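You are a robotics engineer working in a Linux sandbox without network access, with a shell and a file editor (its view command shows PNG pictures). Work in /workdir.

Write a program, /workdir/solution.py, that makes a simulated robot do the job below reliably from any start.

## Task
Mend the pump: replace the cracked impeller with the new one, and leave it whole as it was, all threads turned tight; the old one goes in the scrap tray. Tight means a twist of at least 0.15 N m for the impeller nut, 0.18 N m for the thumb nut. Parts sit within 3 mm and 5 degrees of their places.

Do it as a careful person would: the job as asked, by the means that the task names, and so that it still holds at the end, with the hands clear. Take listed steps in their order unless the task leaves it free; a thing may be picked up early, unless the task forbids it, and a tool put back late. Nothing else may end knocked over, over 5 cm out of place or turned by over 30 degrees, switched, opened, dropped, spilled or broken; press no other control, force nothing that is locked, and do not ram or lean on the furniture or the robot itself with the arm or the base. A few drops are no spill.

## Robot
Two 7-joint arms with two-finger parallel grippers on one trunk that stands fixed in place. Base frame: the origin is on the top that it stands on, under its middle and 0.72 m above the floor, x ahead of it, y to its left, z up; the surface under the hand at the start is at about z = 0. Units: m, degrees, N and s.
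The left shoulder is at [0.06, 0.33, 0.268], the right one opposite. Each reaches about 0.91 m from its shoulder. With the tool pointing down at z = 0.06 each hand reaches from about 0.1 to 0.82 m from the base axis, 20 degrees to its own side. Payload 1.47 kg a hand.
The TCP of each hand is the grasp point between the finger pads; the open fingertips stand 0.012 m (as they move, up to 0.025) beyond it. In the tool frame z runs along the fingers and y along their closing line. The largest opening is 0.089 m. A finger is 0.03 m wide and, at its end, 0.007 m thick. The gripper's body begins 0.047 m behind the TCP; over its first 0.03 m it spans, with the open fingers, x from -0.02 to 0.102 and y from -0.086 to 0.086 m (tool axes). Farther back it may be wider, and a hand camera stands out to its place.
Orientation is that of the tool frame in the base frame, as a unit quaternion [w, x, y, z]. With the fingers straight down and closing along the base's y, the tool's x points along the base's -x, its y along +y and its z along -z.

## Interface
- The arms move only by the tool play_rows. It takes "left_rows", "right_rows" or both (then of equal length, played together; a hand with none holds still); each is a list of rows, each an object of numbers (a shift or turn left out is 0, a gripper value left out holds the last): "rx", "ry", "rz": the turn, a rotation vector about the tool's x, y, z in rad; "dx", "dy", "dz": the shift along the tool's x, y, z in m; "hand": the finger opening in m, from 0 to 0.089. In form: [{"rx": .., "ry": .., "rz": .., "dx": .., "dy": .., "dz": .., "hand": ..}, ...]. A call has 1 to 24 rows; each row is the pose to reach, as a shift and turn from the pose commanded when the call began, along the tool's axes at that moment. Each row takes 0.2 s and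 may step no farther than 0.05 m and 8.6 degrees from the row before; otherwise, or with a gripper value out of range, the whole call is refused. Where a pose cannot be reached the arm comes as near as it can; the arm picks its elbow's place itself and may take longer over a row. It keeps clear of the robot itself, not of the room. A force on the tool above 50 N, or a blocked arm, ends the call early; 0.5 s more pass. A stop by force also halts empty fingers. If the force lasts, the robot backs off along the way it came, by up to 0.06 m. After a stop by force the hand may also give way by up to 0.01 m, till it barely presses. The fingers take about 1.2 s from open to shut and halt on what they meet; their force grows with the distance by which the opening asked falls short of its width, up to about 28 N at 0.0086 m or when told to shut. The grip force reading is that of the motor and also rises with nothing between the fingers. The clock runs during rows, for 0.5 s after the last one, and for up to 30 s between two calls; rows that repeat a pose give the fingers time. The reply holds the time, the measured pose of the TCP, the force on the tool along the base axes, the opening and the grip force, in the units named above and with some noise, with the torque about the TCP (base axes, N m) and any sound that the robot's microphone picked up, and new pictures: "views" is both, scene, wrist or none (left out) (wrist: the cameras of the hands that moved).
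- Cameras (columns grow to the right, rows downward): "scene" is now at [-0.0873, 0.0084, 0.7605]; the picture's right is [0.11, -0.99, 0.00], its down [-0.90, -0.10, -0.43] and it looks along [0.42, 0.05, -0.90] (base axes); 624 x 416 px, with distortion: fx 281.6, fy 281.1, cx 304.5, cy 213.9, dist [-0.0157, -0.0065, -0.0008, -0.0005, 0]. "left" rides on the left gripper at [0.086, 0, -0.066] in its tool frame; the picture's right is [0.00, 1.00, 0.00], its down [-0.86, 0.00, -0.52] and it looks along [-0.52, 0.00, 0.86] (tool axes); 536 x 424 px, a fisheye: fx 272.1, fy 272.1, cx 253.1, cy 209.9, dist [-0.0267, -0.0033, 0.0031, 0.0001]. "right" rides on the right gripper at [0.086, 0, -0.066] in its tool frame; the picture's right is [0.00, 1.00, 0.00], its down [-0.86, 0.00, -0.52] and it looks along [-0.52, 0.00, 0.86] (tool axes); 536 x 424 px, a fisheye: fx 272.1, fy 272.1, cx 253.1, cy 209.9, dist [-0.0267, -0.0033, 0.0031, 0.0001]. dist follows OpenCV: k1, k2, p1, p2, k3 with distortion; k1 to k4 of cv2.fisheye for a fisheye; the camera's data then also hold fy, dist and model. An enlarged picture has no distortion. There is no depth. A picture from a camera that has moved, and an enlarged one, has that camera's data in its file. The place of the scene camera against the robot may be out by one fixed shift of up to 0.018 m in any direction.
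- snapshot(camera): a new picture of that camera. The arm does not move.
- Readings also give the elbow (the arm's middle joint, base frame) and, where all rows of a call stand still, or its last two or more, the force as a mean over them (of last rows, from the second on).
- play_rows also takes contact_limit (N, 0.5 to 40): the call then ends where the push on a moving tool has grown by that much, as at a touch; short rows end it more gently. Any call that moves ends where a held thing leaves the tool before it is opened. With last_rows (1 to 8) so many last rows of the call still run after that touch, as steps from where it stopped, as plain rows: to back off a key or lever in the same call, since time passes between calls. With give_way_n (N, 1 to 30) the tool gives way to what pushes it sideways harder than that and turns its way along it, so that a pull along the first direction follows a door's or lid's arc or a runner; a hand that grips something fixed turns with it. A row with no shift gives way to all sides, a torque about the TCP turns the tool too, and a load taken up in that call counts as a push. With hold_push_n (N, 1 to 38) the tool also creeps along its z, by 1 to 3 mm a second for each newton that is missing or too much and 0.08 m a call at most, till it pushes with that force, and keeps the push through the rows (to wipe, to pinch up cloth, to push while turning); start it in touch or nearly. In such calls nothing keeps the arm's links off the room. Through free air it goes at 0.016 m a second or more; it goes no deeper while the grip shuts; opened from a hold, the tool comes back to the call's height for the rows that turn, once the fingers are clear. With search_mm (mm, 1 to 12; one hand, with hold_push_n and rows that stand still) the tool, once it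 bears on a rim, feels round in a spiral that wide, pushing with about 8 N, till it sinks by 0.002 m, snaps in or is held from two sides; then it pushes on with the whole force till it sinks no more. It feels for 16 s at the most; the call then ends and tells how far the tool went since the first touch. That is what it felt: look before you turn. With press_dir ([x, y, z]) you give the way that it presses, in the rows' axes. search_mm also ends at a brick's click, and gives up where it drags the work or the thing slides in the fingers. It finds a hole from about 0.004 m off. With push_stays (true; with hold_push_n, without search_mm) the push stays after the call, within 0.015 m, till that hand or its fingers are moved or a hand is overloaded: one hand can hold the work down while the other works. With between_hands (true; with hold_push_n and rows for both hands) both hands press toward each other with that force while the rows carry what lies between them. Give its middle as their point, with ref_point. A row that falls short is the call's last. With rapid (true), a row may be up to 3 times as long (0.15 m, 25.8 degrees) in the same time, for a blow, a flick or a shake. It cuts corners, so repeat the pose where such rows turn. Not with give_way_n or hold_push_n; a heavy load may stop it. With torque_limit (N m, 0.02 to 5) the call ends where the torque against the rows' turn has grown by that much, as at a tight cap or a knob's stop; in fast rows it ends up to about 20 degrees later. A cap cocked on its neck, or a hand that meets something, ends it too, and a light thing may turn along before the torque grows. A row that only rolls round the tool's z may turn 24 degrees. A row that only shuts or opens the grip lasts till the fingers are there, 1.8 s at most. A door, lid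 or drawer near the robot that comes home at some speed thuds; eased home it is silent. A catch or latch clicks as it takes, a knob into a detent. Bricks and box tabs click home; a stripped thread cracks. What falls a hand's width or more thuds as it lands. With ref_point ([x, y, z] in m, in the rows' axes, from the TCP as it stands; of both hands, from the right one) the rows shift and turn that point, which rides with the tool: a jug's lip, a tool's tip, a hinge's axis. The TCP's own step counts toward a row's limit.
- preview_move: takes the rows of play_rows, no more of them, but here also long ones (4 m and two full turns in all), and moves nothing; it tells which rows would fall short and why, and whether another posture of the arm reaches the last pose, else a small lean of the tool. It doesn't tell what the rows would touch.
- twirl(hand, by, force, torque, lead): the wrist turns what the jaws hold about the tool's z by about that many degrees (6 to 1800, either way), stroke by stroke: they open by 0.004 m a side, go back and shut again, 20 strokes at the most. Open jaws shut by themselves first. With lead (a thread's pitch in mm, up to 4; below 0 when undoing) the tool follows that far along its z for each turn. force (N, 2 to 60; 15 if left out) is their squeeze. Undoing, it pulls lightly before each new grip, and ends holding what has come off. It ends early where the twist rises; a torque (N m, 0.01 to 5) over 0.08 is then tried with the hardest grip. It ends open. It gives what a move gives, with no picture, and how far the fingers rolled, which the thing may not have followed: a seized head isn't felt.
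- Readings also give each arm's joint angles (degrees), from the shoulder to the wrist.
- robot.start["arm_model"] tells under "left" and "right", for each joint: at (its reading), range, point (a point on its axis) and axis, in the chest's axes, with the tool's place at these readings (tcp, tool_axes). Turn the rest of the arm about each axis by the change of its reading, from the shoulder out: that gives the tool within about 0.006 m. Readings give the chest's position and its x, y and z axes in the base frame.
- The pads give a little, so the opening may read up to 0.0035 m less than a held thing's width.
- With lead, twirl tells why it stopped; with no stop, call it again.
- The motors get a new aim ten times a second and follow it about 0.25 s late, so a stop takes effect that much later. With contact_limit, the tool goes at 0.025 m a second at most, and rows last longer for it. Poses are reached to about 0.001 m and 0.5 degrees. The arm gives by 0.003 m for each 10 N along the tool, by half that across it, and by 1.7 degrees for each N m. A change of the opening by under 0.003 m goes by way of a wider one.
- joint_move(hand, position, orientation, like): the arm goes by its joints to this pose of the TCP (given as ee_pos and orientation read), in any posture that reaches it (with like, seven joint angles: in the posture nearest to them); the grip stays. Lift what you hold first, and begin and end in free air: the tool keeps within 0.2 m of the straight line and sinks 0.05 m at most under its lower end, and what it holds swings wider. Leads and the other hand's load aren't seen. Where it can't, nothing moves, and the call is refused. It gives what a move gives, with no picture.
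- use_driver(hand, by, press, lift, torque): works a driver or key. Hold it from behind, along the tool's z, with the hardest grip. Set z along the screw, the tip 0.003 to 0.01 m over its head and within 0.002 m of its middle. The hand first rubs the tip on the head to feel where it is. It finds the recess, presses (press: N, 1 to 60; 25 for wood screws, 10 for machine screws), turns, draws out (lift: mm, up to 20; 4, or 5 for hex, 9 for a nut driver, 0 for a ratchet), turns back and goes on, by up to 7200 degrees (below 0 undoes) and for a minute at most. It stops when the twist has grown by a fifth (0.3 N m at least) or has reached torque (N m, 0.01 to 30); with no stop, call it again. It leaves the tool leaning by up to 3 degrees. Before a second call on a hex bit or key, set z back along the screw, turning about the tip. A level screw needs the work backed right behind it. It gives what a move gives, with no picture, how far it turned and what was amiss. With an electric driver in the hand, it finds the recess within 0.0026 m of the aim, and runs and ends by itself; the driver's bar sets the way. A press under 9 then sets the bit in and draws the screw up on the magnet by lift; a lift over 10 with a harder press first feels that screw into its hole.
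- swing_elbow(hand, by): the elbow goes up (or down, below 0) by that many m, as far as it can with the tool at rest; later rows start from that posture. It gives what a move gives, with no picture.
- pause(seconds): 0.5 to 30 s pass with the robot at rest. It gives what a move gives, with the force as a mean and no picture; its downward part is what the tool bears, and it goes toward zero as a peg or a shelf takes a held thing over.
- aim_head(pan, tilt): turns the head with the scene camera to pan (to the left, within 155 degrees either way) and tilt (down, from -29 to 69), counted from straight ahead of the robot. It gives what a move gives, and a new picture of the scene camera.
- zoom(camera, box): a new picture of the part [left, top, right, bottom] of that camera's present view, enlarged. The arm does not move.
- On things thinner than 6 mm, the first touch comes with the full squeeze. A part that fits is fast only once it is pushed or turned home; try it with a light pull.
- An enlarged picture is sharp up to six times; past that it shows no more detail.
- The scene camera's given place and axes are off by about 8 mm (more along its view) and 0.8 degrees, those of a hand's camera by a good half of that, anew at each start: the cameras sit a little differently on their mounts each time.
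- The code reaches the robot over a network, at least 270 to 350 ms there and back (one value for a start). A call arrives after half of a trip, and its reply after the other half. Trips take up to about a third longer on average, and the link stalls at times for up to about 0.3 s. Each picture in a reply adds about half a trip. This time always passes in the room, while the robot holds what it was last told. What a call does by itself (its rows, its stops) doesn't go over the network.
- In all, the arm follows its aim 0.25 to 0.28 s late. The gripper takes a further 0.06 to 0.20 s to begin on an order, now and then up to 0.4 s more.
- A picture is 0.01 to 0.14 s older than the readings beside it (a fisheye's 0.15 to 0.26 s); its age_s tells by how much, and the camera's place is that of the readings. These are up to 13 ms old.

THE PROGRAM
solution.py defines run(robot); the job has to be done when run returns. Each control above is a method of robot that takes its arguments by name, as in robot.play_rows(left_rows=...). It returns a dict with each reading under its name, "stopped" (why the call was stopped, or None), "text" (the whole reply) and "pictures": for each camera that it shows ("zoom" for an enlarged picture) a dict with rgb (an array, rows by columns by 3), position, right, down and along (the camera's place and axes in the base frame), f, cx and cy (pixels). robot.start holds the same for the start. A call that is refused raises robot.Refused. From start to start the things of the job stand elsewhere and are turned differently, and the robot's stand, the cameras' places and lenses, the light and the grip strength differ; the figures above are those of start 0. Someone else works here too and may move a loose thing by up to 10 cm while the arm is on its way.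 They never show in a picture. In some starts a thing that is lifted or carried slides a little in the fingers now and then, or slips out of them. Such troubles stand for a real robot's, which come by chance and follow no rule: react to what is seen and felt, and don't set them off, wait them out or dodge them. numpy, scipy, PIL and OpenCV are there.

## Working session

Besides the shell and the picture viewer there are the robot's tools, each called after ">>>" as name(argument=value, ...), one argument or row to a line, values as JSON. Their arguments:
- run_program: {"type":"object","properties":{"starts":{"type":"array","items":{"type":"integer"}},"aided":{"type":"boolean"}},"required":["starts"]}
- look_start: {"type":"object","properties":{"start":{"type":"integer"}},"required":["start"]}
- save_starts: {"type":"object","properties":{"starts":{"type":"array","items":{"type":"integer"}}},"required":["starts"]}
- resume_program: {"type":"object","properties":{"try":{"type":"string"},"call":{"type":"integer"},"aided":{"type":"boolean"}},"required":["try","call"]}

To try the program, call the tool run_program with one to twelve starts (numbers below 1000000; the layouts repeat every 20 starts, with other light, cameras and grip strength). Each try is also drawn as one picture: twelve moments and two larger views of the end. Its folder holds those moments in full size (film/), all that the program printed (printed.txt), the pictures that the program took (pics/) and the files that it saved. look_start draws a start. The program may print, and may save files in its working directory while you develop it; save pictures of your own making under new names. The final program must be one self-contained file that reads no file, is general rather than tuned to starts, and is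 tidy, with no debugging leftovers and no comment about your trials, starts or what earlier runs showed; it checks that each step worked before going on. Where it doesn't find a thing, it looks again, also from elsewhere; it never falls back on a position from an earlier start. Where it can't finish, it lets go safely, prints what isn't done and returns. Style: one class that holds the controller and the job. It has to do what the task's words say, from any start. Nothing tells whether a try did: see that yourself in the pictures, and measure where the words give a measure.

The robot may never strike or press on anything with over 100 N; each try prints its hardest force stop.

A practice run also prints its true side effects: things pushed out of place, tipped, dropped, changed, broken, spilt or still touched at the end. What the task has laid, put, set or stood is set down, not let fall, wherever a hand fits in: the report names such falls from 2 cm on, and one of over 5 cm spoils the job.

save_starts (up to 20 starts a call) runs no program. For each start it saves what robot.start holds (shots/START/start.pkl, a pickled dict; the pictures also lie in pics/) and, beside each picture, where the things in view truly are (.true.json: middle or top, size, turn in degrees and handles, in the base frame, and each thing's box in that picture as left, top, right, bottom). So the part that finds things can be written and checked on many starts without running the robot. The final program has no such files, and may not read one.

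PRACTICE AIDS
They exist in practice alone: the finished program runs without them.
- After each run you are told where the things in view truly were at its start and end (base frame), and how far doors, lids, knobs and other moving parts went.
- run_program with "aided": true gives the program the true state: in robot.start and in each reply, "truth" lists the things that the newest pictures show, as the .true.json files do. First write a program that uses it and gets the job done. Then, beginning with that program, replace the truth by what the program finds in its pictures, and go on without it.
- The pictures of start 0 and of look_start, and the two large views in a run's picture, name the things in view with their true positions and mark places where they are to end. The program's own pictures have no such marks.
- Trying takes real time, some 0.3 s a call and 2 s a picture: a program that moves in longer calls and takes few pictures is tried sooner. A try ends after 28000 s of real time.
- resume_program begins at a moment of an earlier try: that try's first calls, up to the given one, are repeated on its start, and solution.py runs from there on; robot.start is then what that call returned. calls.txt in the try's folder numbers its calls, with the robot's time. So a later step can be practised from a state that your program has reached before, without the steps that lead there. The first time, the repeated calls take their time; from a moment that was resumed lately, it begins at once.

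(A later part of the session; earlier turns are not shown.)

```bash
cd /workdir && cat src/_head.py src/a_geom.py src/b_outline.py src/c_colour.py
```

```text
"""Mend the pump: swap its cracked impeller for the new one and put the old one in the scrap tray."""
import itertools
import re
from types import SimpleNamespace

import cv2
import numpy as np
from scipy.optimize import least_squares, minimize
from scipy.spatial.transform import Rotation

# The robot. Lengths are in m and angles in degrees.
BASES = {"left": np.array([0.06, 0.33]), "right": np.array([0.06, -0.33])}
SHOULDER_Z, WRIST_ABOVE, WRIST_BEHIND = 0.268, 0.2465, 0.076
LINKS, LINK_BENDS = np.array([0.2977, 0.3512]), np.array([10.16, -12.75])
REACH = (0.212, 0.7)
WRIST_RANGE, WRIST_LIMIT, MOST_TILT = 150, 165, 70
OPEN, WIDE, WIDEST = 0.045, 0.07, 0.089
CAMERA_PLACE = np.array([0.086, 0, -0.066])
CAMERA_AXES = np.array([[0, 1, 0], [-0.856, 0, -0.517], [-0.517, 0, 0.856]])
# Upright cylinders that hold the hand and the forearm: x, y, height of the underside over the TCP, radius.
HAND_DISCS = [(0, side * y, z, radius) for side in (1, -1)
              for y, z, radius in ((0.02, -0.025, 0.016), (0.035, 0.015, 0.02), (0.055, 0.047, 0.026))]
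HAND_DISCS += [(0.005, 0, 0.047, 0.026), (0.05, 0, 0.047, 0.022), (0.086, 0, 0.047, 0.025),
               (0, 0, 0.077, 0.045), (0, 0, 0.12, 0.065)]
TILTED_DISCS = [(0.01, 0, -0.1, 0.035), (-0.045, 0.025, -0.1, 0.032), (-0.045, -0.025, -0.1, 0.032),
                (-0.1, 0, -0.08, 0.045), (-0.16, 0, -0.06, 0.048), (-0.21, 0, -0.04, 0.05), (-0.25, 0, -0.03, 0.05),
                (-0.24, 0, 0.01, 0.08)]
ARM_DISCS = np.array([(-0.076, 0, 0.19, 0.08), (-0.16, 0, 0.25, 0.07)])

# The parts: finger gap on it, TCP's depth over its foot, height, height of the face that places it,
# radius of its footprint and of all of it, width of its coloured patch, rise of its foot as it first
# meets its shaft or stud, the least share of its outline that a picture has to show, and its symmetry.
SHAPES = {
    "thumb nut": dict(width=0.027, depth=0.027, height=0.019, face=0.019, radius=0.015, extent=0.018,
                      patch=0.031, entry=0.008, match=0.5, period=1),
    "cap nut": dict(width=0.024, depth=0.028, height=0.021, face=0.012, radius=0.014, extent=0.016,
                    patch=0.026, entry=0.007, match=0.5, period=1),
    "impeller": dict(width=0.022, depth=0.044, height=0.03, face=0.03, radius=0.038, extent=0.04,
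                     patch=0.07, entry=0.04, match=0.4, period=120),
    "guard": dict(width=0.024, depth=0.094, height=0.087, face=0.067, radius=0.048, extent=0.075,
                  patch=0.115, entry=0.023, match=0.35, period=180),
    "tray": dict(height=0.03, radius=0.08, patch=0.135),
}
STUD_OFFSET, STUD_NUT_TOP, TRAY_FLOOR = 0.063, 0.159, 0.004
MOST_TURNS, SEATED_TWIST, MOST_TWIST = 13, 0.08, 0.4
TRIES = 10

# The map of the bench. What is not seen on it counts as this tall; beyond its rim there may be a wall.
CELL = 0.005
GRID = np.stack(np.meshgrid(np.arange(-0.4, 1, CELL), np.arange(-0.95, 0.95, CELL), [0], indexing="ij"), -1)[:, :, 0]
UNSEEN, WALL = 0.28, 9.0
def wrap(angle, period=360):
    """The angle brought to within half a period of zero."""
    return (angle + period / 2) % period - period / 2


def unit(heading):
    return np.array([np.cos(np.radians(heading)), np.sin(np.radians(heading))])


def heading_of(vector):
    return float(np.degrees(np.arctan2(vector[1], vector[0])))


def turned(rotation_vector):
    return Rotation.from_rotvec(rotation_vector, degrees=True).as_matrix()


def project(view, points):
    """Pixel columns and rows of points given in the base frame."""
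    x, y, z = np.moveaxis((np.asarray(points) - view["position"]) @ view["axes"], -1, 0)
    z = np.maximum(z, 1e-3)
    a, b = x / z, y / z
    k = view.get("dist")
    if view.get("model") == "fisheye":
        r = np.hypot(a, b) + 1e-12
        t = np.arctan(r)
        scale = t * (1 + k[0] * t**2 + k[1] * t**4 + k[2] * t**6 + k[3] * t**8) / r
        a, b = a * scale, b * scale
    elif k is not None:
        a, b = np.clip(a, -1.6, 1.6), np.clip(b, -1.2, 1.2)
        r2 = a * a + b * b
        scale = 1 + k[0] * r2 + k[1] * r2**2 + k[4] * r2**3
        a, b = (a * scale + 2 * k[2] * a * b + k[3] * (r2 + 2 * a * a),
                b * scale + 2 * k[3] * a * b + k[2] * (r2 + 2 * b * b))
    return np.stack([view["cx"] + view["f"] * a, view["cy"] + view["fy"] * b], -1)


def rays_through(view, pixels):
    pixels = np.asarray(pixels, float)
    lens = np.array([[view["f"], 0, view["cx"]], [0, view["fy"], view["cy"]], [0, 0, 1]])
    undistort = cv2.fisheye.undistortPoints if view.get("model") == "fisheye" else cv2.undistortPoints
    flat = undistort(pixels.reshape(-1, 1, 2), lens, np.array(view.get("dist", [0] * 5), float))
    return flat.reshape(pixels.shape) @ view["axes"][:, :2].T + view["axes"][:, 2]


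def on_plane(view, pixels, z):
    """Where the rays through pixels meet the level plane at height z."""
    rays = rays_through(view, pixels)
    return view["position"] + rays * (z - view["position"][2]) / np.minimum(rays[..., 2:], -1e-3)


def meeting_point(views, pixels):
    """The point nearest to the rays through one pixel of each view."""
    across = [np.eye(3) - np.outer(ray, ray) / (ray @ ray) for ray in map(rays_through, views, pixels)]
    return np.linalg.solve(sum(across), sum(matrix @ view["position"] for matrix, view in zip(across, views)))


def sample(image, pixels):
    """Picture values at an array of pixels; zero outside the picture."""
    grid = pixels.reshape(-1, pixels.shape[-2], 2).astype(np.float32)
    return cv2.remap(image, grid, None, cv2.INTER_LINEAR).reshape(pixels.shape[:-1] + image.shape[2:])


def centroid(shape):
    """The middle of a polygon, or of what is drawn on a canvas."""
    moments = cv2.moments(shape)
    return np.array([moments["m10"], moments["m01"]]) / max(moments["m00"], 1e-12)
def arc(radius, z, middle=0, span=360, x=0):
    angles = np.linspace(middle - span / 2, middle + span / 2, int(span / 10) + 1)
    return np.column_stack([(radius * unit(angles)).T + [x, 0], np.full(len(angles), z)])


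def chain(corners, pieces):
    return [np.linspace(a, b, pieces + 3)[1:-1] for a, b in zip(corners[:-1], corners[1:])]


def lathed(profile):
    """Points of a convex turned shape, given as (radius, z) pairs."""
    return np.concatenate([arc(radius, z) for radius, z in profile])


def blades():
    """For each blade of an impeller, its two sides and its rim."""
    t = np.linspace(-1, 1, 9)
    edges = [*chain([[12, 8.9, 16], [25, 17.9, 15.4]], 5), *chain([[12, -8.9, 3], [25, -17.9, 3.6]], 5),
             np.column_stack([36.2 - 3.2 * t * t, 15 * t, 9.5 + 4.1 * t])]
    return [[edge @ turned([0, 0, angle]) for edge in edges] for angle in (0, 120, 240)]


def solid(shape):
    """A part as convex pieces, in mm in its own frame."""
    if shape == "thumb nut":
        return [lathed([(13.8, 5.5), (13.8, 19)]), lathed([(9, 0), (9, 6)])]
    if shape == "cap nut":
        return [lathed([(12.5, 0), (12.5, 12), (9.8, 17), (6.6, 19.5), (3, 21)])]
    if shape == "impeller":
        return [lathed([(11.7, 0), (11.7, 30)])] + [np.vstack([*edges, [0, 0, 9.5]]) for edges in blades()]
    return [lathed([(45, 0), (45, 67)]), lathed([(12, 67), (12, 87)]),
            np.array(list(itertools.product((-77, 77), (-13, 13), (63, 67))))]


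def silhouette(points, eye):
    """The contour of a convex piece, seen from an eye above it."""
    shadow = (points[:, :2] - eye[:2]) / (eye[2] - points[:, 2:])
    order = cv2.convexHull(shadow.astype(np.float32), returnPoints=False)[:, 0]
    return points[np.r_[order, order[0]]]


def outline(shape, eye):
    """Edges of a part seen from the eye, in mm in its own frame: the round ones, and those that show its turn."""
    front = heading_of(eye)
    if shape == "thumb nut":
        return [silhouette(solid(shape)[0], eye), arc(13.8, 19, front, 160), arc(4.5, 19)], []
    if shape == "cap nut":
        return [silhouette(solid(shape)[0], eye), arc(11.6, 12, front, 140)], []
    if shape == "impeller":
        bore = chain([[*(6.2 * unit(a)), 30] for a in range(0, 361, 60)], 6)
        return [arc(11.7, 30), arc(5.7, 30)], sum(blades(), bore)
    ears = [arc(5, 67, x=63), *chain([[48, 13, 67], [73, 13, 67]], 8), *chain([[48, -13, 67], [73, -13, 67]], 8),
            *chain([[77, -9, 67], [77, 9, 67]], 6)]
    return [arc(45, 67), arc(41, 67), arc(11, 86.5)], ears + [line * [-1, 1, 1] for line in ears]


def placed(pose, points):
    """Points of a part in the base frame; a pose is x, y, z, turn and the leans about x and y."""
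    return points @ (turned([pose[4], pose[5], 0]) @ turned([0, 0, pose[3]])).T + pose[:3]


def edge_pieces(lines):
    return np.concatenate([np.stack([line[:-1], line[1:]], 1) for line in lines]) / 1000


def edge_pixels(view, pieces):
    """Middles and normals of edge pieces in the picture."""
    ends = project(view, pieces)
    along = ends[..., 1, :] - ends[..., 0, :]
    along /= np.linalg.norm(along, axis=-1, keepdims=True) + 1e-9
    return ends.mean(-2), along[..., ::-1] * [1, -1]


def contrast(image, pixels, normals, width):
    """How much the colour changes across each pixel along its normal."""
    a, b = sample(image, pixels + width * normals), sample(image, pixels - width * normals)
    inside = (np.abs(pixels / image.shape[1::-1] - 0.5) < 0.5 - (width + 2) / image.shape[0]).all(-1)
    return np.linalg.norm(a - b, axis=-1) * inside


def fit_outline(view, shape, guess, reach, sweep):
    """Lay a part's outline on the edges of a close picture.

    The place is sought within reach of the guess and the turn within sweep of it. Returns the
    pose and the share of the outline that lies on an edge.
    """
    pose = np.array([*guess, 0, 0], float)
    mm = view["f"] / max((pose[:3] - view["position"]) @ view["axes"][:, 2], 0.05) / 1000
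    tones = np.log(view["rgb"].astype(np.float32) + 25)

    def edges():
        eye = (view["position"] - pose[:3]) @ (placed(pose, np.eye(3)) - pose[:3]).T
        return outline(shape, eye * 1000)

    soft = cv2.GaussianBlur(tones, (0, 0), max(0.35 * mm, 1))

    def best(candidates):
        pixels, normals = edge_pixels(view, candidates)
        return np.argmax(np.tanh(contrast(soft, pixels, normals, max(0.6 * mm, 1.5)) / 0.4).mean(-1))

    steps = np.arange(-reach, reach + 1e-4, 0.001)
    shifts = np.array([[x, y, 0] for x in steps for y in steps])
    round_edges, marks = edges()
    pose[:3] += shifts[best(placed(pose, edge_pieces(round_edges)) + shifts[:, None, None])]
    if marks:
        turns = np.arange(-sweep, sweep + 0.5)
        pose[3] += turns[best(np.array([placed(pose + [0, 0, 0, t, 0, 0], edge_pieces(marks)) for t in turns]))]

    sharp = cv2.GaussianBlur(tones, (0, 0), max(0.1 * mm, 0.8))
    scale = np.array([0.001, 0.001, 0.001, bool(marks), 1, 1])
    for window in (1.5, 1.0, 0.7, 0.7):
        round_edges, marks = edges()
        pieces = edge_pieces(round_edges[:1 if shape == "impeller" else None] + marks)
        pixels, normals = edge_pixels(view, placed(pose, pieces))
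        offsets = np.linspace(-1, 1, 31) * max(window * mm, 3)
        strength = contrast(sharp, pixels[:, None] + offsets[:, None] * normals[:, None], normals[:, None],
                            max(0.15 * mm, 1))
        peak = strength.argmax(1)
        weight = np.tanh(strength.max(1) / 0.3) * (peak > 0) * (peak < 30)
        found = pixels + offsets[peak, None] * normals

        def misses(change):
            moved = project(view, placed(pose + change * scale, pieces)).mean(1)
            return ((moved - found) * normals).sum(1) / mm

        change = least_squares(lambda c: np.r_[weight * misses(c), 0.02 * c], np.zeros(6),
                               loss="soft_l1", f_scale=0.1).x
        on_edge = (np.abs(misses(change)) < max(0.35, 1.2 / mm)) & (weight > 0.25)
        pose = pose + change * scale
    return pose, on_edge.mean()


def fit_solid(seen, shape):
    """How a part lies, from its coloured patch in several views: its foot's middle, its axes, and how well that fits."""
    pieces = [piece / 1000 for piece in solid(shape)]
    centre = np.array([0, 0, SHAPES[shape]["height"] / 2])
    views = [patch.view for patch in seen]
    place = meeting_point(views, [patch.pixel for patch in seen])
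    scales = [40 / np.ptp(patch.contour, axis=0).max() for patch in seen]

    def drawn(polygons, middle, scale):
        canvas = np.zeros((64, 64), np.uint8)
        for polygon in polygons:
            cv2.fillPoly(canvas, [np.rint(16 * ((polygon - middle) * scale + 32)).astype(np.int32)], 255, cv2.LINE_AA, 4)
        return canvas

    masks = [drawn([patch.contour], patch.pixel, scale) for patch, scale in zip(seen, scales)]

    def compare(angles):
        axes = Rotation.from_euler("ZYZ", angles, degrees=True).as_matrix()
        overlaps, pixels = [], []
        for patch, scale, mask in zip(seen, scales, masks):
            hulls = [cv2.convexHull(project(patch.view, (piece - centre) @ axes.T + place).astype(np.float32))
                     for piece in pieces]
            shift = (centroid(drawn(hulls, patch.pixel, scale)) - 32) / scale
            model = drawn(hulls, patch.pixel + shift, scale)
            overlaps.append(np.minimum(model, mask).sum() / np.maximum(model, mask).sum())
            pixels.append(project(patch.view, place) - shift)
        return np.mean(overlaps), axes, pixels

    def misfit(angles):
        return -compare(angles)[0]

    grid = itertools.product(range(0, 360, 20), range(10, 180, 20), range(0, SHAPES[shape]["period"], 20))
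    fits = [minimize(misfit, start, method="Nelder-Mead",
                     options=dict(initial_simplex=start + 10 * np.eye(4, 3), xatol=0.5, maxfev=100))
            for start in sorted(grid, key=misfit)[:5]]
    overlap, axes, pixels = compare(min(fits, key=lambda fit: fit.fun).x)
    return meeting_point(views, pixels) - axes @ centre, axes, overlap
def tones(view):
    """Log brightness, red against green, and blue against green, for each pixel."""
    red, green, blue = cv2.split(np.log(cv2.GaussianBlur(view["rgb"].astype(np.float32), (0, 0), 0.8) + 4))
    return cv2.merge([(red + green + blue) / 3, red - green, blue - green])


def coloured(tone, colour):
    """Which pixels have the colour; their tones are counted from those of the bench."""
    light, red, blue = np.moveaxis(tone, -1, 0)
    if colour == "bench":
        return (np.abs(blue - red) < 0.065) & (np.abs(blue + red) < 0.05) & (light > -0.9) & (light < 0.35)
    if colour == "white":
        return (np.abs(red - 0.03) < 0.11) & (np.abs(blue + 0.04) < 0.12)
    if colour == "blue":
        return (red < -0.2) & (blue > 0.22)
    if colour == "brass":
        return (blue < np.where(light > 0.3, -0.25, -0.48)) & (red > -0.12) & (red < 0.42)
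    if colour == "red":
        return (red > 0.55) & (blue > -0.45)
    if colour == "tan":
        return (np.abs(red - 0.22) < 0.13) & (np.abs(blue + 0.38) < 0.18)
    return (red > 0.5) & (blue < -0.5)


def disc(radius):
    return cv2.getStructuringElement(cv2.MORPH_ELLIPSE, (2 * radius + 1,) * 2)


def patches(view, colour, z, width):
    """Patches of the colour that suit a thing of that width at height z, with the share of bench round each."""
    tone = view["tone"]
    mask = coloured(tone, colour)
    if colour == "white":
        light = np.clip(tone[..., 0] * 100 + 150, 0, 255).astype(np.uint8)
        mask &= light > np.maximum(cv2.medianBlur(light, 81), 125) + 17.0
    mask = cv2.morphologyEx(mask.astype(np.uint8), cv2.MORPH_CLOSE, disc(2))
    bench = coloured(tone, "bench")
    found = []
    for contour in cv2.findContours(mask, cv2.RETR_EXTERNAL, cv2.CHAIN_APPROX_NONE)[0]:
        rim = cv2.convexHull(on_plane(view, contour, z)[..., :2].astype(np.float32))
        if 0.4 < cv2.contourArea(rim) / (np.pi / 4 * width**2) < 2.6:
            patch = cv2.drawContours(np.zeros_like(mask), [contour], 0, 1, -1)
            surround = cv2.dilate(patch, disc(9)) > cv2.dilate(patch, disc(4))
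            found.append(SimpleNamespace(view=view, contour=contour[:, 0], pixel=centroid(contour),
                                         place=np.array([*centroid(rim), z]), on_bench=bench[surround].mean()))
    return found


def three_bladed(patch):
    """Whether the brightness rises and falls three times round a point near the patch's middle."""
    angles = np.arange(0, 360, 10)
    steps = np.arange(-0.012, 0.013, 0.003)
    ring = np.column_stack([(0.026 * unit(angles)).T + patch.place[:2], np.full(len(angles), 0.01)])
    light = sample(patch.view["tone"], project(patch.view, [ring + [x, y, 0] for x in steps for y in steps]))[..., 0]
    swing = np.abs((light * np.exp(3j * np.radians(angles))).mean(1))
    return bool(np.any((2 * swing**2 > 0.5 * light.var(1)) & (swing > 0.07)))


def pump_in(view):
    """The places of the two thumb nuts with the guard between them, or None."""
    nuts = [patch.place[:2] for patch in patches(view, "brass", 0.155, 0.029)]
    guards = [patch.place[:2] for patch in patches(view, "blue", 0.13, 0.11)]
    pairs = [(abs(np.linalg.norm(a - b) - 0.126) + np.linalg.norm((a + b) / 2 - guard) / 2, a, b)
             for i, a in enumerate(nuts) for b in nuts[:i] for guard in guards]
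    miss, a, b = min(pairs, key=lambda pair: pair[0], default=(1, None, None))
    return np.array([a, b]) if miss < 0.02 else None
```

```bash
cd /workdir && sed -n 1,480p src/d_class.py
```

```text
def link_angles(reach, z):
    """Leans of upper arm and forearm from the upright that put the tool, pointing down, there."""
    wrist = np.array([z + WRIST_ABOVE - SHOULDER_Z, reach - WRIST_BEHIND])
    span = np.linalg.norm(wrist)
    cosines = (span**2 + LINKS**2 - LINKS[::-1]**2) / (2 * span * LINKS)
    return heading_of(wrist) + np.degrees(np.arccos(np.clip(cosines, -1, 1))) * [-1, 1]


def tool_frame(yaw, tilt=0):
    """Tool axes with the fingers down and the camera's side toward the heading yaw, then tilted so that it rises."""
    return turned([0, 0, yaw]) * [1, -1, -1] @ turned([0, tilt, 0])


def largest(mask):
    """The largest connected part of a mask."""
    labels = cv2.connectedComponents(mask)[1]
    return mask * (labels == 1 + np.bincount(labels.ravel(), minlength=2)[1:].argmax())


def leaflet_heights(unseen):
    """How tall the unseen cells of the bench may be. Their largest patch is the leaflet, which leans back."""
    heights = np.full(unseen.shape, UNSEEN)
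    leaflet = largest(cv2.morphologyEx(unseen.astype(np.uint8), cv2.MORPH_OPEN, disc(10)))
    if leaflet.any():
        _, sides, heading = cv2.minAreaRect(GRID[leaflet > 0, :2].astype(np.float32))
        depth = GRID[..., :2] @ unit(heading + 90 * (sides[0] > sides[1]))
        depth *= np.sign(depth[leaflet > 0].mean())
        slope = 0.04 * np.ceil((depth - depth[leaflet > 0].min()) / 0.018).clip(1) + 0.04
        if 0.35 < max(sides) and min(sides) < 0.32:
            heights = np.where(cv2.dilate(leaflet, disc(6)), np.minimum(slope, UNSEEN), UNSEEN)
    return heights


def new_part(name, shape, colour, seat_z, **more):
    return SimpleNamespace(name=name, shape=shape, colour=colour, seat=np.array([0, 0, seat_z, 0.0]), pose=None,
                           where="pump", askew=False, **SHAPES[shape], **more)


class PumpRepair:
    """Takes the pump apart, swaps its impeller and builds it up again.

    A step that does not work raises RuntimeError. Each part's `where` (pump, loose, hand, bench
    or lost) lets the step be taken up again from the state that it left.
    """

    def __init__(self, robot):
        self.robot = robot
        self.reading = dict(robot.start)
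        self.hand = self.worker = self.helper = None
        self.raised = set()
        self.aim, self.yaw, self.tilt = np.zeros(3), 0.0, 0.0
        self.mounts = {}
        self.views = []
        self.bare = np.zeros(GRID.shape[:2], bool)
        self.levels = self.room = None
        self.thumb_nuts = [new_part(f"{side} thumb nut", "thumb nut", "brass", 0.14, pitch=0.00125, twist=0.26)
                           for side in ("near", "far")]
        self.guard = new_part("guard", "guard", "blue", 0.073)
        self.cap_nut = new_part("impeller nut", "cap nut", "red", 0.11, pitch=0.001, twist=0.22)
        self.old = new_part("cracked impeller", "impeller", "tan", 0.08)
        self.new = new_part("new impeller", "impeller", "white", 0.08)
        self.tray = new_part("scrap tray", "tray", "orange", 0)
        self.new.where = self.tray.where = "lost"
        self.things = [*self.thumb_nuts, self.guard, self.cap_nut, self.old, self.new, self.tray]

    # The job

    def run(self):
        steps = [("find the pump", self.survey, ()), ("measure the pump", self.calibrate, ()),
                 ("find the new impeller", self.visit, (self.new,))]
        steps += [(f"take off the {part.name}", self.remove, (part,))
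                  for part in (*self.thumb_nuts, self.guard, self.cap_nut, self.old)]
        steps += [(f"fit the {part.name}", self.install, (part,))
                  for part in (self.new, self.cap_nut, self.guard, *self.thumb_nuts)]
        steps.append(("put the cracked impeller in the scrap tray", self.scrap, ()))
        while steps and self.attempt(*steps[0]):
            steps.pop(0)
        if not self.attempt("bring the hands clear", self.stand_clear, ()):
            steps.append(("bring the hands clear",))
        print("Not done: " + "; ".join(step[0] for step in steps) if steps else "The pump is mended.")

    def attempt(self, label, step, arguments):
        for _ in range(TRIES):
            try:
                self.back_off()
                step(*arguments)
                print(f"Done: {label}")
                return True
            except RuntimeError as trouble:
                print(f"Trouble in '{label}': {trouble}")
        return False

    def remove(self, part):
        if part.where in ("pump", "loose"):
            self.take_off(part)
        if part.where == "hand":
            self.lay_down(shared=part is self.old)
        else:
            self.visit(part)

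    def install(self, part):
        if part.where == "loose":
            self.take_off(part)
        self.pick_up(part, self.worker)
        if hasattr(part, "pitch"):
            self.screw_on(part)
        else:
            self.slide_on(part)
        self.back_off()
        pose = self.locate(part, part.seat, 0.006, 15)
        if pose is None or np.linalg.norm(pose[:2] - part.seat[:2]) > 0.002 or abs(pose[3] - part.seat[3]) > 6:
            raise RuntimeError(f"the {part.name} does not sit in its place")
        part.where, part.pose = "pump", part.seat.copy()

    def scrap(self):
        if self.held:
            self.lay_down()
        self.visit(self.tray)
        self.pick_up(self.old, self.hand)
        self.visit(self.tray)
        self.set_down(self.tray.pose[:2], TRAY_FLOOR)
        self.lift(0.05)
        pose = self.tray_pose()
        if pose is None or np.linalg.norm(pose[:2] - self.old.pose[:2]) > 0.03:
            raise RuntimeError("the cracked impeller is not seen in the tray")

    def stand_clear(self):
        if self.held:
            self.lay_down()
        self.raise_arms()

    # Readings

    @property
    def held(self):
        return next((part for part in self.things if part.where == "hand"), None)

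    @property
    def tcp(self):
        return np.array(self.reading[self.hand + "_ee_pos"])

    @property
    def gap(self):
        return self.reading[self.hand + "_finger_gap"]

    @property
    def force(self):
        return np.array(self.reading[self.hand + "_ft_force"])

    @property
    def base(self):
        return BASES[self.hand]

    def tool_axes(self):
        return Rotation.from_quat(np.roll(self.reading[self.hand + "_orientation"], -1)).as_matrix()

    def command(self, name, **arguments):
        try:
            reply = getattr(self.robot, name)(**arguments)
        except self.robot.Refused as refusal:
            raise RuntimeError(f"{name} was refused: {refusal}") from refusal
        self.reading.update(reply)
        return reply

    def note_stop(self):
        """After a move that ended early, take the measured pose for the commanded one."""
        x, y, _ = self.tool_axes().T
        self.aim, self.yaw = self.tcp, self.wrist_yaw(self.tcp, heading_of(y) + 90)
        if self.tilt:
            self.tilt = np.degrees(np.arcsin(x[2]))

    def check_hold(self, stopped):
        part = self.held
        if part and "left the tool" in (stopped or ""):
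            self.feel()
        if part and self.gap < 0.008:
            part.where, part.pose = "lost", np.array([*self.tcp[:2], 0, 0])
            raise RuntimeError(f"the {part.name} is no longer between the fingers")

    def feel(self):
        """The mean force on the hand at rest."""
        self.command("pause", seconds=0.5)
        return self.force

    # Small moves

    def move(self, shift=(0, 0, 0), turn=0, tilt=0, grip=None, pace=0.02, turn_pace=22, **limits):
        """Set the fingers, then shift (base axes) and turn or tilt the tool. Tells whether a limit ended the move."""
        rows = [] if grip is None else [{"hand": grip}]
        local = np.array([*(np.asarray(shift) @ tool_frame(self.yaw, self.tilt)), *np.radians([tilt, -turn])])
        count = int(np.ceil(max(np.linalg.norm(shift) / pace, abs(turn) / turn_pace, abs(tilt) / 6)))
        rows += [dict(zip(("dx", "dy", "dz", "ry", "rz"), (local * i / count).tolist())) for i in range(1, count + 1)]
        if not rows:
            return False
        reply = self.command("play_rows", **{self.hand + "_rows": rows}, **limits)
        self.aim, self.yaw, self.tilt = self.aim + shift, self.yaw + turn, self.tilt + tilt
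        stopped = reply["stopped"] or ("the arm fell short of its aim" if "out of reach" in reply["text"] else None)
        if stopped and "contact_limit" in limits and "measured" not in stopped:
            self.aim[2] = self.tcp[2]
        elif stopped:
            self.note_stop()
        self.check_hold(stopped)
        if stopped and not (limits and reply["stopped"]):
            raise RuntimeError(stopped)
        return bool(stopped)

    def lift(self, rise, **options):
        return self.move((0, 0, rise), **options)

    def lower(self, z, limit=5, pace=0.005):
        """Go down to z or to a touch; tells whether something was touched."""
        return self.lift(z - self.aim[2], pace=max(pace, abs(z - self.aim[2]) / 22), contact_limit=limit)

    def centre(self, place):
        """Bring the TCP over the place by its readings."""
        for _ in range(3):
            miss = place - self.tcp[:2]
            if np.linalg.norm(miss) < 0.0008:
                break
            self.move([*(0.6 * miss), 0])

    def back_off(self, least=0):
        """Let go of what is still on the pump, rise clear of whatever is under the hand, and point the tool down."""
        if self.hand is None or self.hand in self.raised:
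            return
        grip = OPEN if not self.held and self.gap < 0.037 else None
        if self.tilt:
            self.lift(max(0.16 - self.aim[2], 0), grip=grip)
            self.move(tilt=-self.tilt)
        self.map_obstacles()
        z = self.free_height([*self.aim[:2], self.aim[2] + least - 0.012, self.yaw], 0) + 0.012
        self.lift(round(z - self.aim[2], 4), grip=grip, pace=0.015)

    # Long moves

    def wrist_yaw(self, place, yaw=None, period=360):
        """The like of yaw that is nearest to the middle of the wrist's range at that place."""
        outward = heading_of(place[:2] - self.base)
        return outward if yaw is None else outward + wrap(yaw - outward, period)

    def joint_move(self, hand, position, axes, joints):
        mirror = -np.sign(BASES[hand][1])
        reply = self.command("joint_move", hand=hand, position=np.asarray(position).tolist(),
                             orientation=np.roll(Rotation.from_matrix(axes).as_quat(), 1).tolist(),
                             like=(joints * np.array([mirror, 1, mirror, 1, mirror, 1, mirror])).tolist())
        return reply["stopped"]

    def swing_to(self, pose):
        outward = self.wrist_yaw(pose)
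        upper, fore = link_angles(np.linalg.norm(pose[:2] - self.base), pose[2]) - LINK_BENDS
        stopped = self.joint_move(self.hand, pose[:3], tool_frame(pose[3]),
                                  [outward, upper, 0, fore - upper, 0, 180 - fore, outward - pose[3]])
        self.raised.discard(self.hand)
        self.aim, self.yaw = np.array(pose[:3]), pose[3]
        if stopped:
            self.note_stop()
        self.check_hold(stopped)
        if stopped:
            raise RuntimeError(stopped)

    def ready_pose(self):
        inward = -50 * np.sign(self.base[1])
        return np.array([*(self.base + 0.38 * unit(inward)), 0.42, inward])

    def raise_arms(self):
        """Stand both arms upright, out of each other's way and of the head's view."""
        if self.hand and self.hand not in self.raised:
            self.travel(self.ready_pose())
        for hand in sorted(set(BASES) - self.raised, key=lambda h: abs(self.reading[h + "_ee_pos"][1])):
            inward = -50 * np.sign(BASES[hand][1])
            stopped = self.joint_move(hand, [*(BASES[hand] + 0.28 * unit(inward)), 0.985],
                                      tool_frame(inward, 90), [inward, 0, 0, 10, 0, 80, 0])
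            if stopped:
                raise RuntimeError(stopped)
            self.raised.add(hand)

    def use(self, hand):
        """Work with this arm from now on, with the other one raised."""
        if hand != self.hand:
            self.raise_arms()
            self.hand = hand
        if hand in self.raised:
            self.swing_to(self.ready_pose())

    def between(self, start, goal, shares):
        """Poses (x, y, z, yaw) at those shares of the way that the joints take from one pose to another."""
        ends = [[self.wrist_yaw(pose), *link_angles(np.linalg.norm(pose[:2] - self.base), pose[2]), pose[3]]
                for pose in (start, goal)]
        way = ends[0] + np.outer(shares, np.subtract(ends[1], ends[0]))
        up, out = unit(way[:, 1:3]) @ LINKS
        places = self.base + ((out + WRIST_BEHIND) * unit(way[:, 0])).T
        return np.column_stack([places, up + SHOULDER_Z - WRIST_ABOVE, way[:, 3]])

    def travel(self, goal, needed=True):
        """Go to a pose (x, y, z, yaw) by the lowest route that keeps clear of everything; tells whether there is one."""
        self.use(self.hand)
        self.map_obstacles()
        start, goal = np.array([*self.aim, self.yaw]), np.array(goal, float)
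        routes = [[start, goal]]
        for height in np.arange(min(start[2], goal[2]) + 0.01, 0.48, 0.02):
            for shares in ((0.35, 0.65), (0, 0.65), (0.35, 1), (0, 1)):
                for yaw in (None, start[3], goal[3]):
                    stops = self.between(start, goal, shares)
                    stops[:, 2] = np.maximum(stops[:, 2], height)
                    stops[:, 3] = stops[:, 3] if yaw is None else yaw
                    if all(abs(stop[3] - self.wrist_yaw(stop)) <= WRIST_LIMIT + 1 for stop in stops):
                        routes.append([start, *stops, goal])

        def room(route):
            legs = [self.between(a, b, np.linspace(0, 1, 20)) for a, b in zip(route, route[1:])]
            return self.clearance(np.concatenate(legs)).min()

        rooms = np.minimum([room(route) for route in routes], 0.02)
        if rooms.max() < min(0, *self.clearance(start)) - 0.003:
            if needed:
                raise RuntimeError("no clear way there is known")
            return False
        for stop in routes[np.argmax(rooms > rooms.max() - 0.004)][1:]:
            if np.abs(stop - [*self.aim, self.yaw]).max() > 1e-4:
                self.swing_to(stop)
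        return True

    # The room for the hand

    def map_obstacles(self, target=None):
        """For each level of height, work out how far each cell is from anything taller.

        A target is left out; and since the hand feels its way down to it, the pump is then drawn tightly.
        """
        heights = np.zeros(GRID.shape[:2])
        known = self.bare.copy()

        def add(middle, heading, half, radius, top, explains=0.0, wall=1):
            local = np.abs((GRID[..., :2] - middle) @ turned([0, 0, heading])[:2, :2])
            distance = np.linalg.norm(np.maximum(local - half, 0), axis=-1) - radius
            inside = (distance <= 0) & (distance > -wall)
            heights[inside] = np.maximum(heights[inside], top)
            known[distance <= explains] = True

        for base in BASES.values():
            add(base, 0, 0, 0.07, 0.19, 0.08)
        add((0, 0), 0, 0, 0.05, 0.06, 0.03)
        add((-0.015, 0), 0, (0.08, 0.015), 0.008, 0.11, 0.03)
        add((-0.04, 0), 0, (0.04, 0), 0.02, WALL, 0.03)
        if self.guard.pose is not None:
            pump = self.guard.seat[:2], self.guard.seat[3]
            add(*pump, (0.08, 0.06), 0.002, 0.073, 0.045)
            add(*pump, (0.09, 0), 0.012, 0.015)
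            add(*pump, (0, 0.07), 0.012, 0.015)
            if target is None:
                add(*pump, (STUD_OFFSET, 0), 0.016, 0.16)
                add(*pump, 0, 0.046, 0.16)
            for nut in self.thumb_nuts:
                add(nut.seat[:2], 0, 0, 0.009, 0.156)
        for thing in self.things:
            if thing.where in ("bench", "pump") and thing.pose is not None:
                self.bare[np.linalg.norm(GRID[..., :2] - thing.pose[:2], axis=-1) < thing.radius + 0.015] = True
                top = 0 if thing is target else thing.pose[2] + thing.height
                if thing is self.guard:
                    add(thing.pose[:2], 0, 0, 0.013, top)
                    top -= 0.019
                    add(thing.pose[:2], thing.pose[3], (STUD_OFFSET, 0), 0.016, top)
                add(thing.pose[:2], 0, 0, thing.radius, top, *((0.04, 0.025) if thing is self.tray else ()))
        known = largest(cv2.morphologyEx(known.astype(np.uint8), cv2.MORPH_OPEN, disc(2)))
        bench = cv2.fillConvexPoly(known.copy(), cv2.convexHull(cv2.findNonZero(known)), 1)
        unseen = cv2.morphologyEx(known, cv2.MORPH_CLOSE, disc(2)) < bench
        heights[unseen] = leaflet_heights(unseen)[unseen]
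        heights[bench == 0] = WALL
        self.levels = np.unique(heights)
        self.room = np.array([cv2.distanceTransform((heights <= level).astype(np.uint8), cv2.DIST_L2, 5)
                              for level in self.levels]) * CELL

    def clearance(self, poses, tilted=False):
        """The sideways room left round the hand, its wrist and its load at each pose (x, y, z, yaw)."""
        poses = np.atleast_2d(poses)
        discs = HAND_DISCS + TILTED_DISCS * tilted
        if self.held:
            discs.append((0, 0, -self.held.depth, 1.4 * self.held.extent if self.held.askew else self.held.radius))
        if self.held is self.guard:
            discs += [(*(side * STUD_OFFSET * unit(self.guard.turn)), -0.035, 0.018) for side in (1, -1)]
        discs = np.array(discs)
        places, yaws = poses[:, :1] + 1j * poses[:, 1:2], np.exp(1j * np.radians(poses[:, 3:]))
        wrists = places - WRIST_ABOVE * yaws * tilted
        outward = np.exp(1j * np.angle(wrists - complex(*self.base)))
        spots = np.hstack([places + yaws * (discs[:, 0] + 1j * discs[:, 1]), wrists + outward * ARM_DISCS[:, 0]])
        discs = np.vstack([discs, ARM_DISCS - [0, 0, 0.14 * tilted, 0]])
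        level = np.maximum(np.searchsorted(self.levels, poses[:, 2:3] + discs[:, 2] - 0.006) - 1, 0)
        i = np.clip(np.rint((spots.real - GRID[0, 0, 0]) / CELL).astype(int), 0, GRID.shape[0] - 1)
        j = np.clip(np.rint((spots.imag - GRID[0, 0, 1]) / CELL).astype(int), 0, GRID.shape[1] - 1)
        return (self.room[level, i, j] - discs[:, 3]).min(1)

    def free_height(self, pose, room):
        """The lowest height from the pose's upward at which the hand has that room, or else the most."""
        poses = pose + np.outer(np.arange(0, 0.25, 0.005), [0, 0, 1, 0])
        return poses[np.argmax(np.minimum(self.clearance(poses), room)), 2]

    def roomiest_yaw(self, place, z, yaws=None):
        """The yaw, of those given or of all, that leaves the hand most room at the place, and that room."""
        outward = self.wrist_yaw(place)
        turns = np.arange(-WRIST_RANGE, WRIST_RANGE + 1, 10) if yaws is None else wrap(np.subtract(yaws, outward))
        rooms = self.clearance([[*place[:2], z, outward + turn] for turn in turns]) - (np.abs(turns) > WRIST_LIMIT + 1)
        best = np.argmax(np.minimum(rooms, 0.04) - 5e-5 * np.abs(turns))
        return outward + turns[best], rooms[best]

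    def turn_range(self, z):
        """The lowest and the highest yaw to which the hand can turn at the height z under its present place."""
        ends = []
        for way in (-1, 1):
            turns = way * np.arange(10, WRIST_RANGE + 11 - way * (self.yaw - self.wrist_yaw(self.aim)), 10)
            rows = [{"dz": float(self.aim[2] - z), "rz": float(-np.radians(turn))} for turn in (0, *turns)]
            short = re.search(r"fall short: row (\d+)",
                              self.command("preview_move", **{self.hand + "_rows": rows[:24]})["text"])
            free = self.clearance([[*self.aim, self.yaw + turn] for turn in turns]) > 0.01
            count = min(int(short.group(1)) - 2 if short else 23, np.argmin([*free, False]))
            ends.append(self.yaw + way * 10 * max(count - 1, 0))
        if ends[1] - ends[0] < 60:
            raise RuntimeError("there is no room to turn the hand")
        return ends

    # Pictures

    def view_of(self, picture, camera):
        """A picture with its camera's place, corrected for how the camera really sits on its mount."""
        mount = self.mounts.get(camera, np.zeros(6))
        axes = np.column_stack([picture["right"], picture["down"], picture["along"]])
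        return {"fy": picture["f"], **picture, "camera": camera, "axes": axes @ turned(mount[3:]),
                "position": picture["position"] + axes @ mount[:3] / 1000}

    def wide_view(self, reply, camera):
        """A whole picture, with its tones counted from the bench's and with the arms that may block it."""
        view = self.view_of(reply["pictures"][camera], camera)
        tone = tones(view)
        near = (np.abs(GRID[..., :2] - [0.2, 0]) < [0.2, 0.24]).all(-1)
        bench = sample(tone, project(view, GRID[self.bare if self.bare.any() else near][::7]))
        bench = bench[bench[:, 0] > 3.8]
        view["tone"] = tone - (np.median(bench, 0) if len(bench) > 40 else np.float32([4.8, 0, 0]))
        view["arms"] = [([*base, z], 0.085) for base in BASES.values() for z in (0, 0.06, 0.12)]
        view["arms"] += [(ball, 0.13) for hand, base in BASES.items()
                         for ball in np.linspace([*base, SHOULDER_Z], self.reading[hand + "_elbow"], 4)]
        return view

    @staticmethod
    def unblocked(view, points):
        rays = points - view["position"]
        rays = rays / np.linalg.norm(rays, axis=-1, keepdims=True)
        balls = np.array([ball for ball, _ in view["arms"]]) - view["position"]
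        radii = np.array([radius for _, radius in view["arms"]])
        return (rays @ balls.T < np.sqrt(np.maximum((balls**2).sum(1) - radii**2, 0))).all(-1)

    def note_bench(self, view):
        """Mark the cells where the picture shows the bare bench."""
        mask = coloured(cv2.GaussianBlur(view["tone"], (0, 0), 1), "bench").astype(np.uint8)
        seen = sample(cv2.morphologyEx(mask, cv2.MORPH_OPEN, disc(2)), project(view, GRID)) > 0
        self.bare |= seen & self.unblocked(view, GRID)
        return view

    def head_views(self):
        self.raise_arms()
        for pan in (-50, 50, 0):
            yield self.wide_view(self.command("aim_head", pan=pan, tilt=62), "scene")

    def hand_view(self):
        return self.wide_view(self.command("snapshot", camera=self.hand), self.hand)

    def views_from_above(self, place):
        hand = self.hand
        for turn in (-120, 0, 120):
            self.use(hand)
            self.map_obstacles()
            pose = [*place, 0.42, self.wrist_yaw(place) + turn]
            if self.clearance(pose)[0] > 0.03 and self.travel(pose, needed=False):
                yield self.note_bench(self.hand_view())

    def close_picture(self, middle, radius):
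        """An enlarged picture from the hand's camera of what lies round a point."""
        axes = self.tool_axes()
        right, down, along = CAMERA_AXES @ axes.T
        lens = self.robot.start["pictures"][self.hand]
        view = self.view_of({**lens, "position": self.tcp + axes @ CAMERA_PLACE,
                             "right": right, "down": down, "along": along}, self.hand)
```

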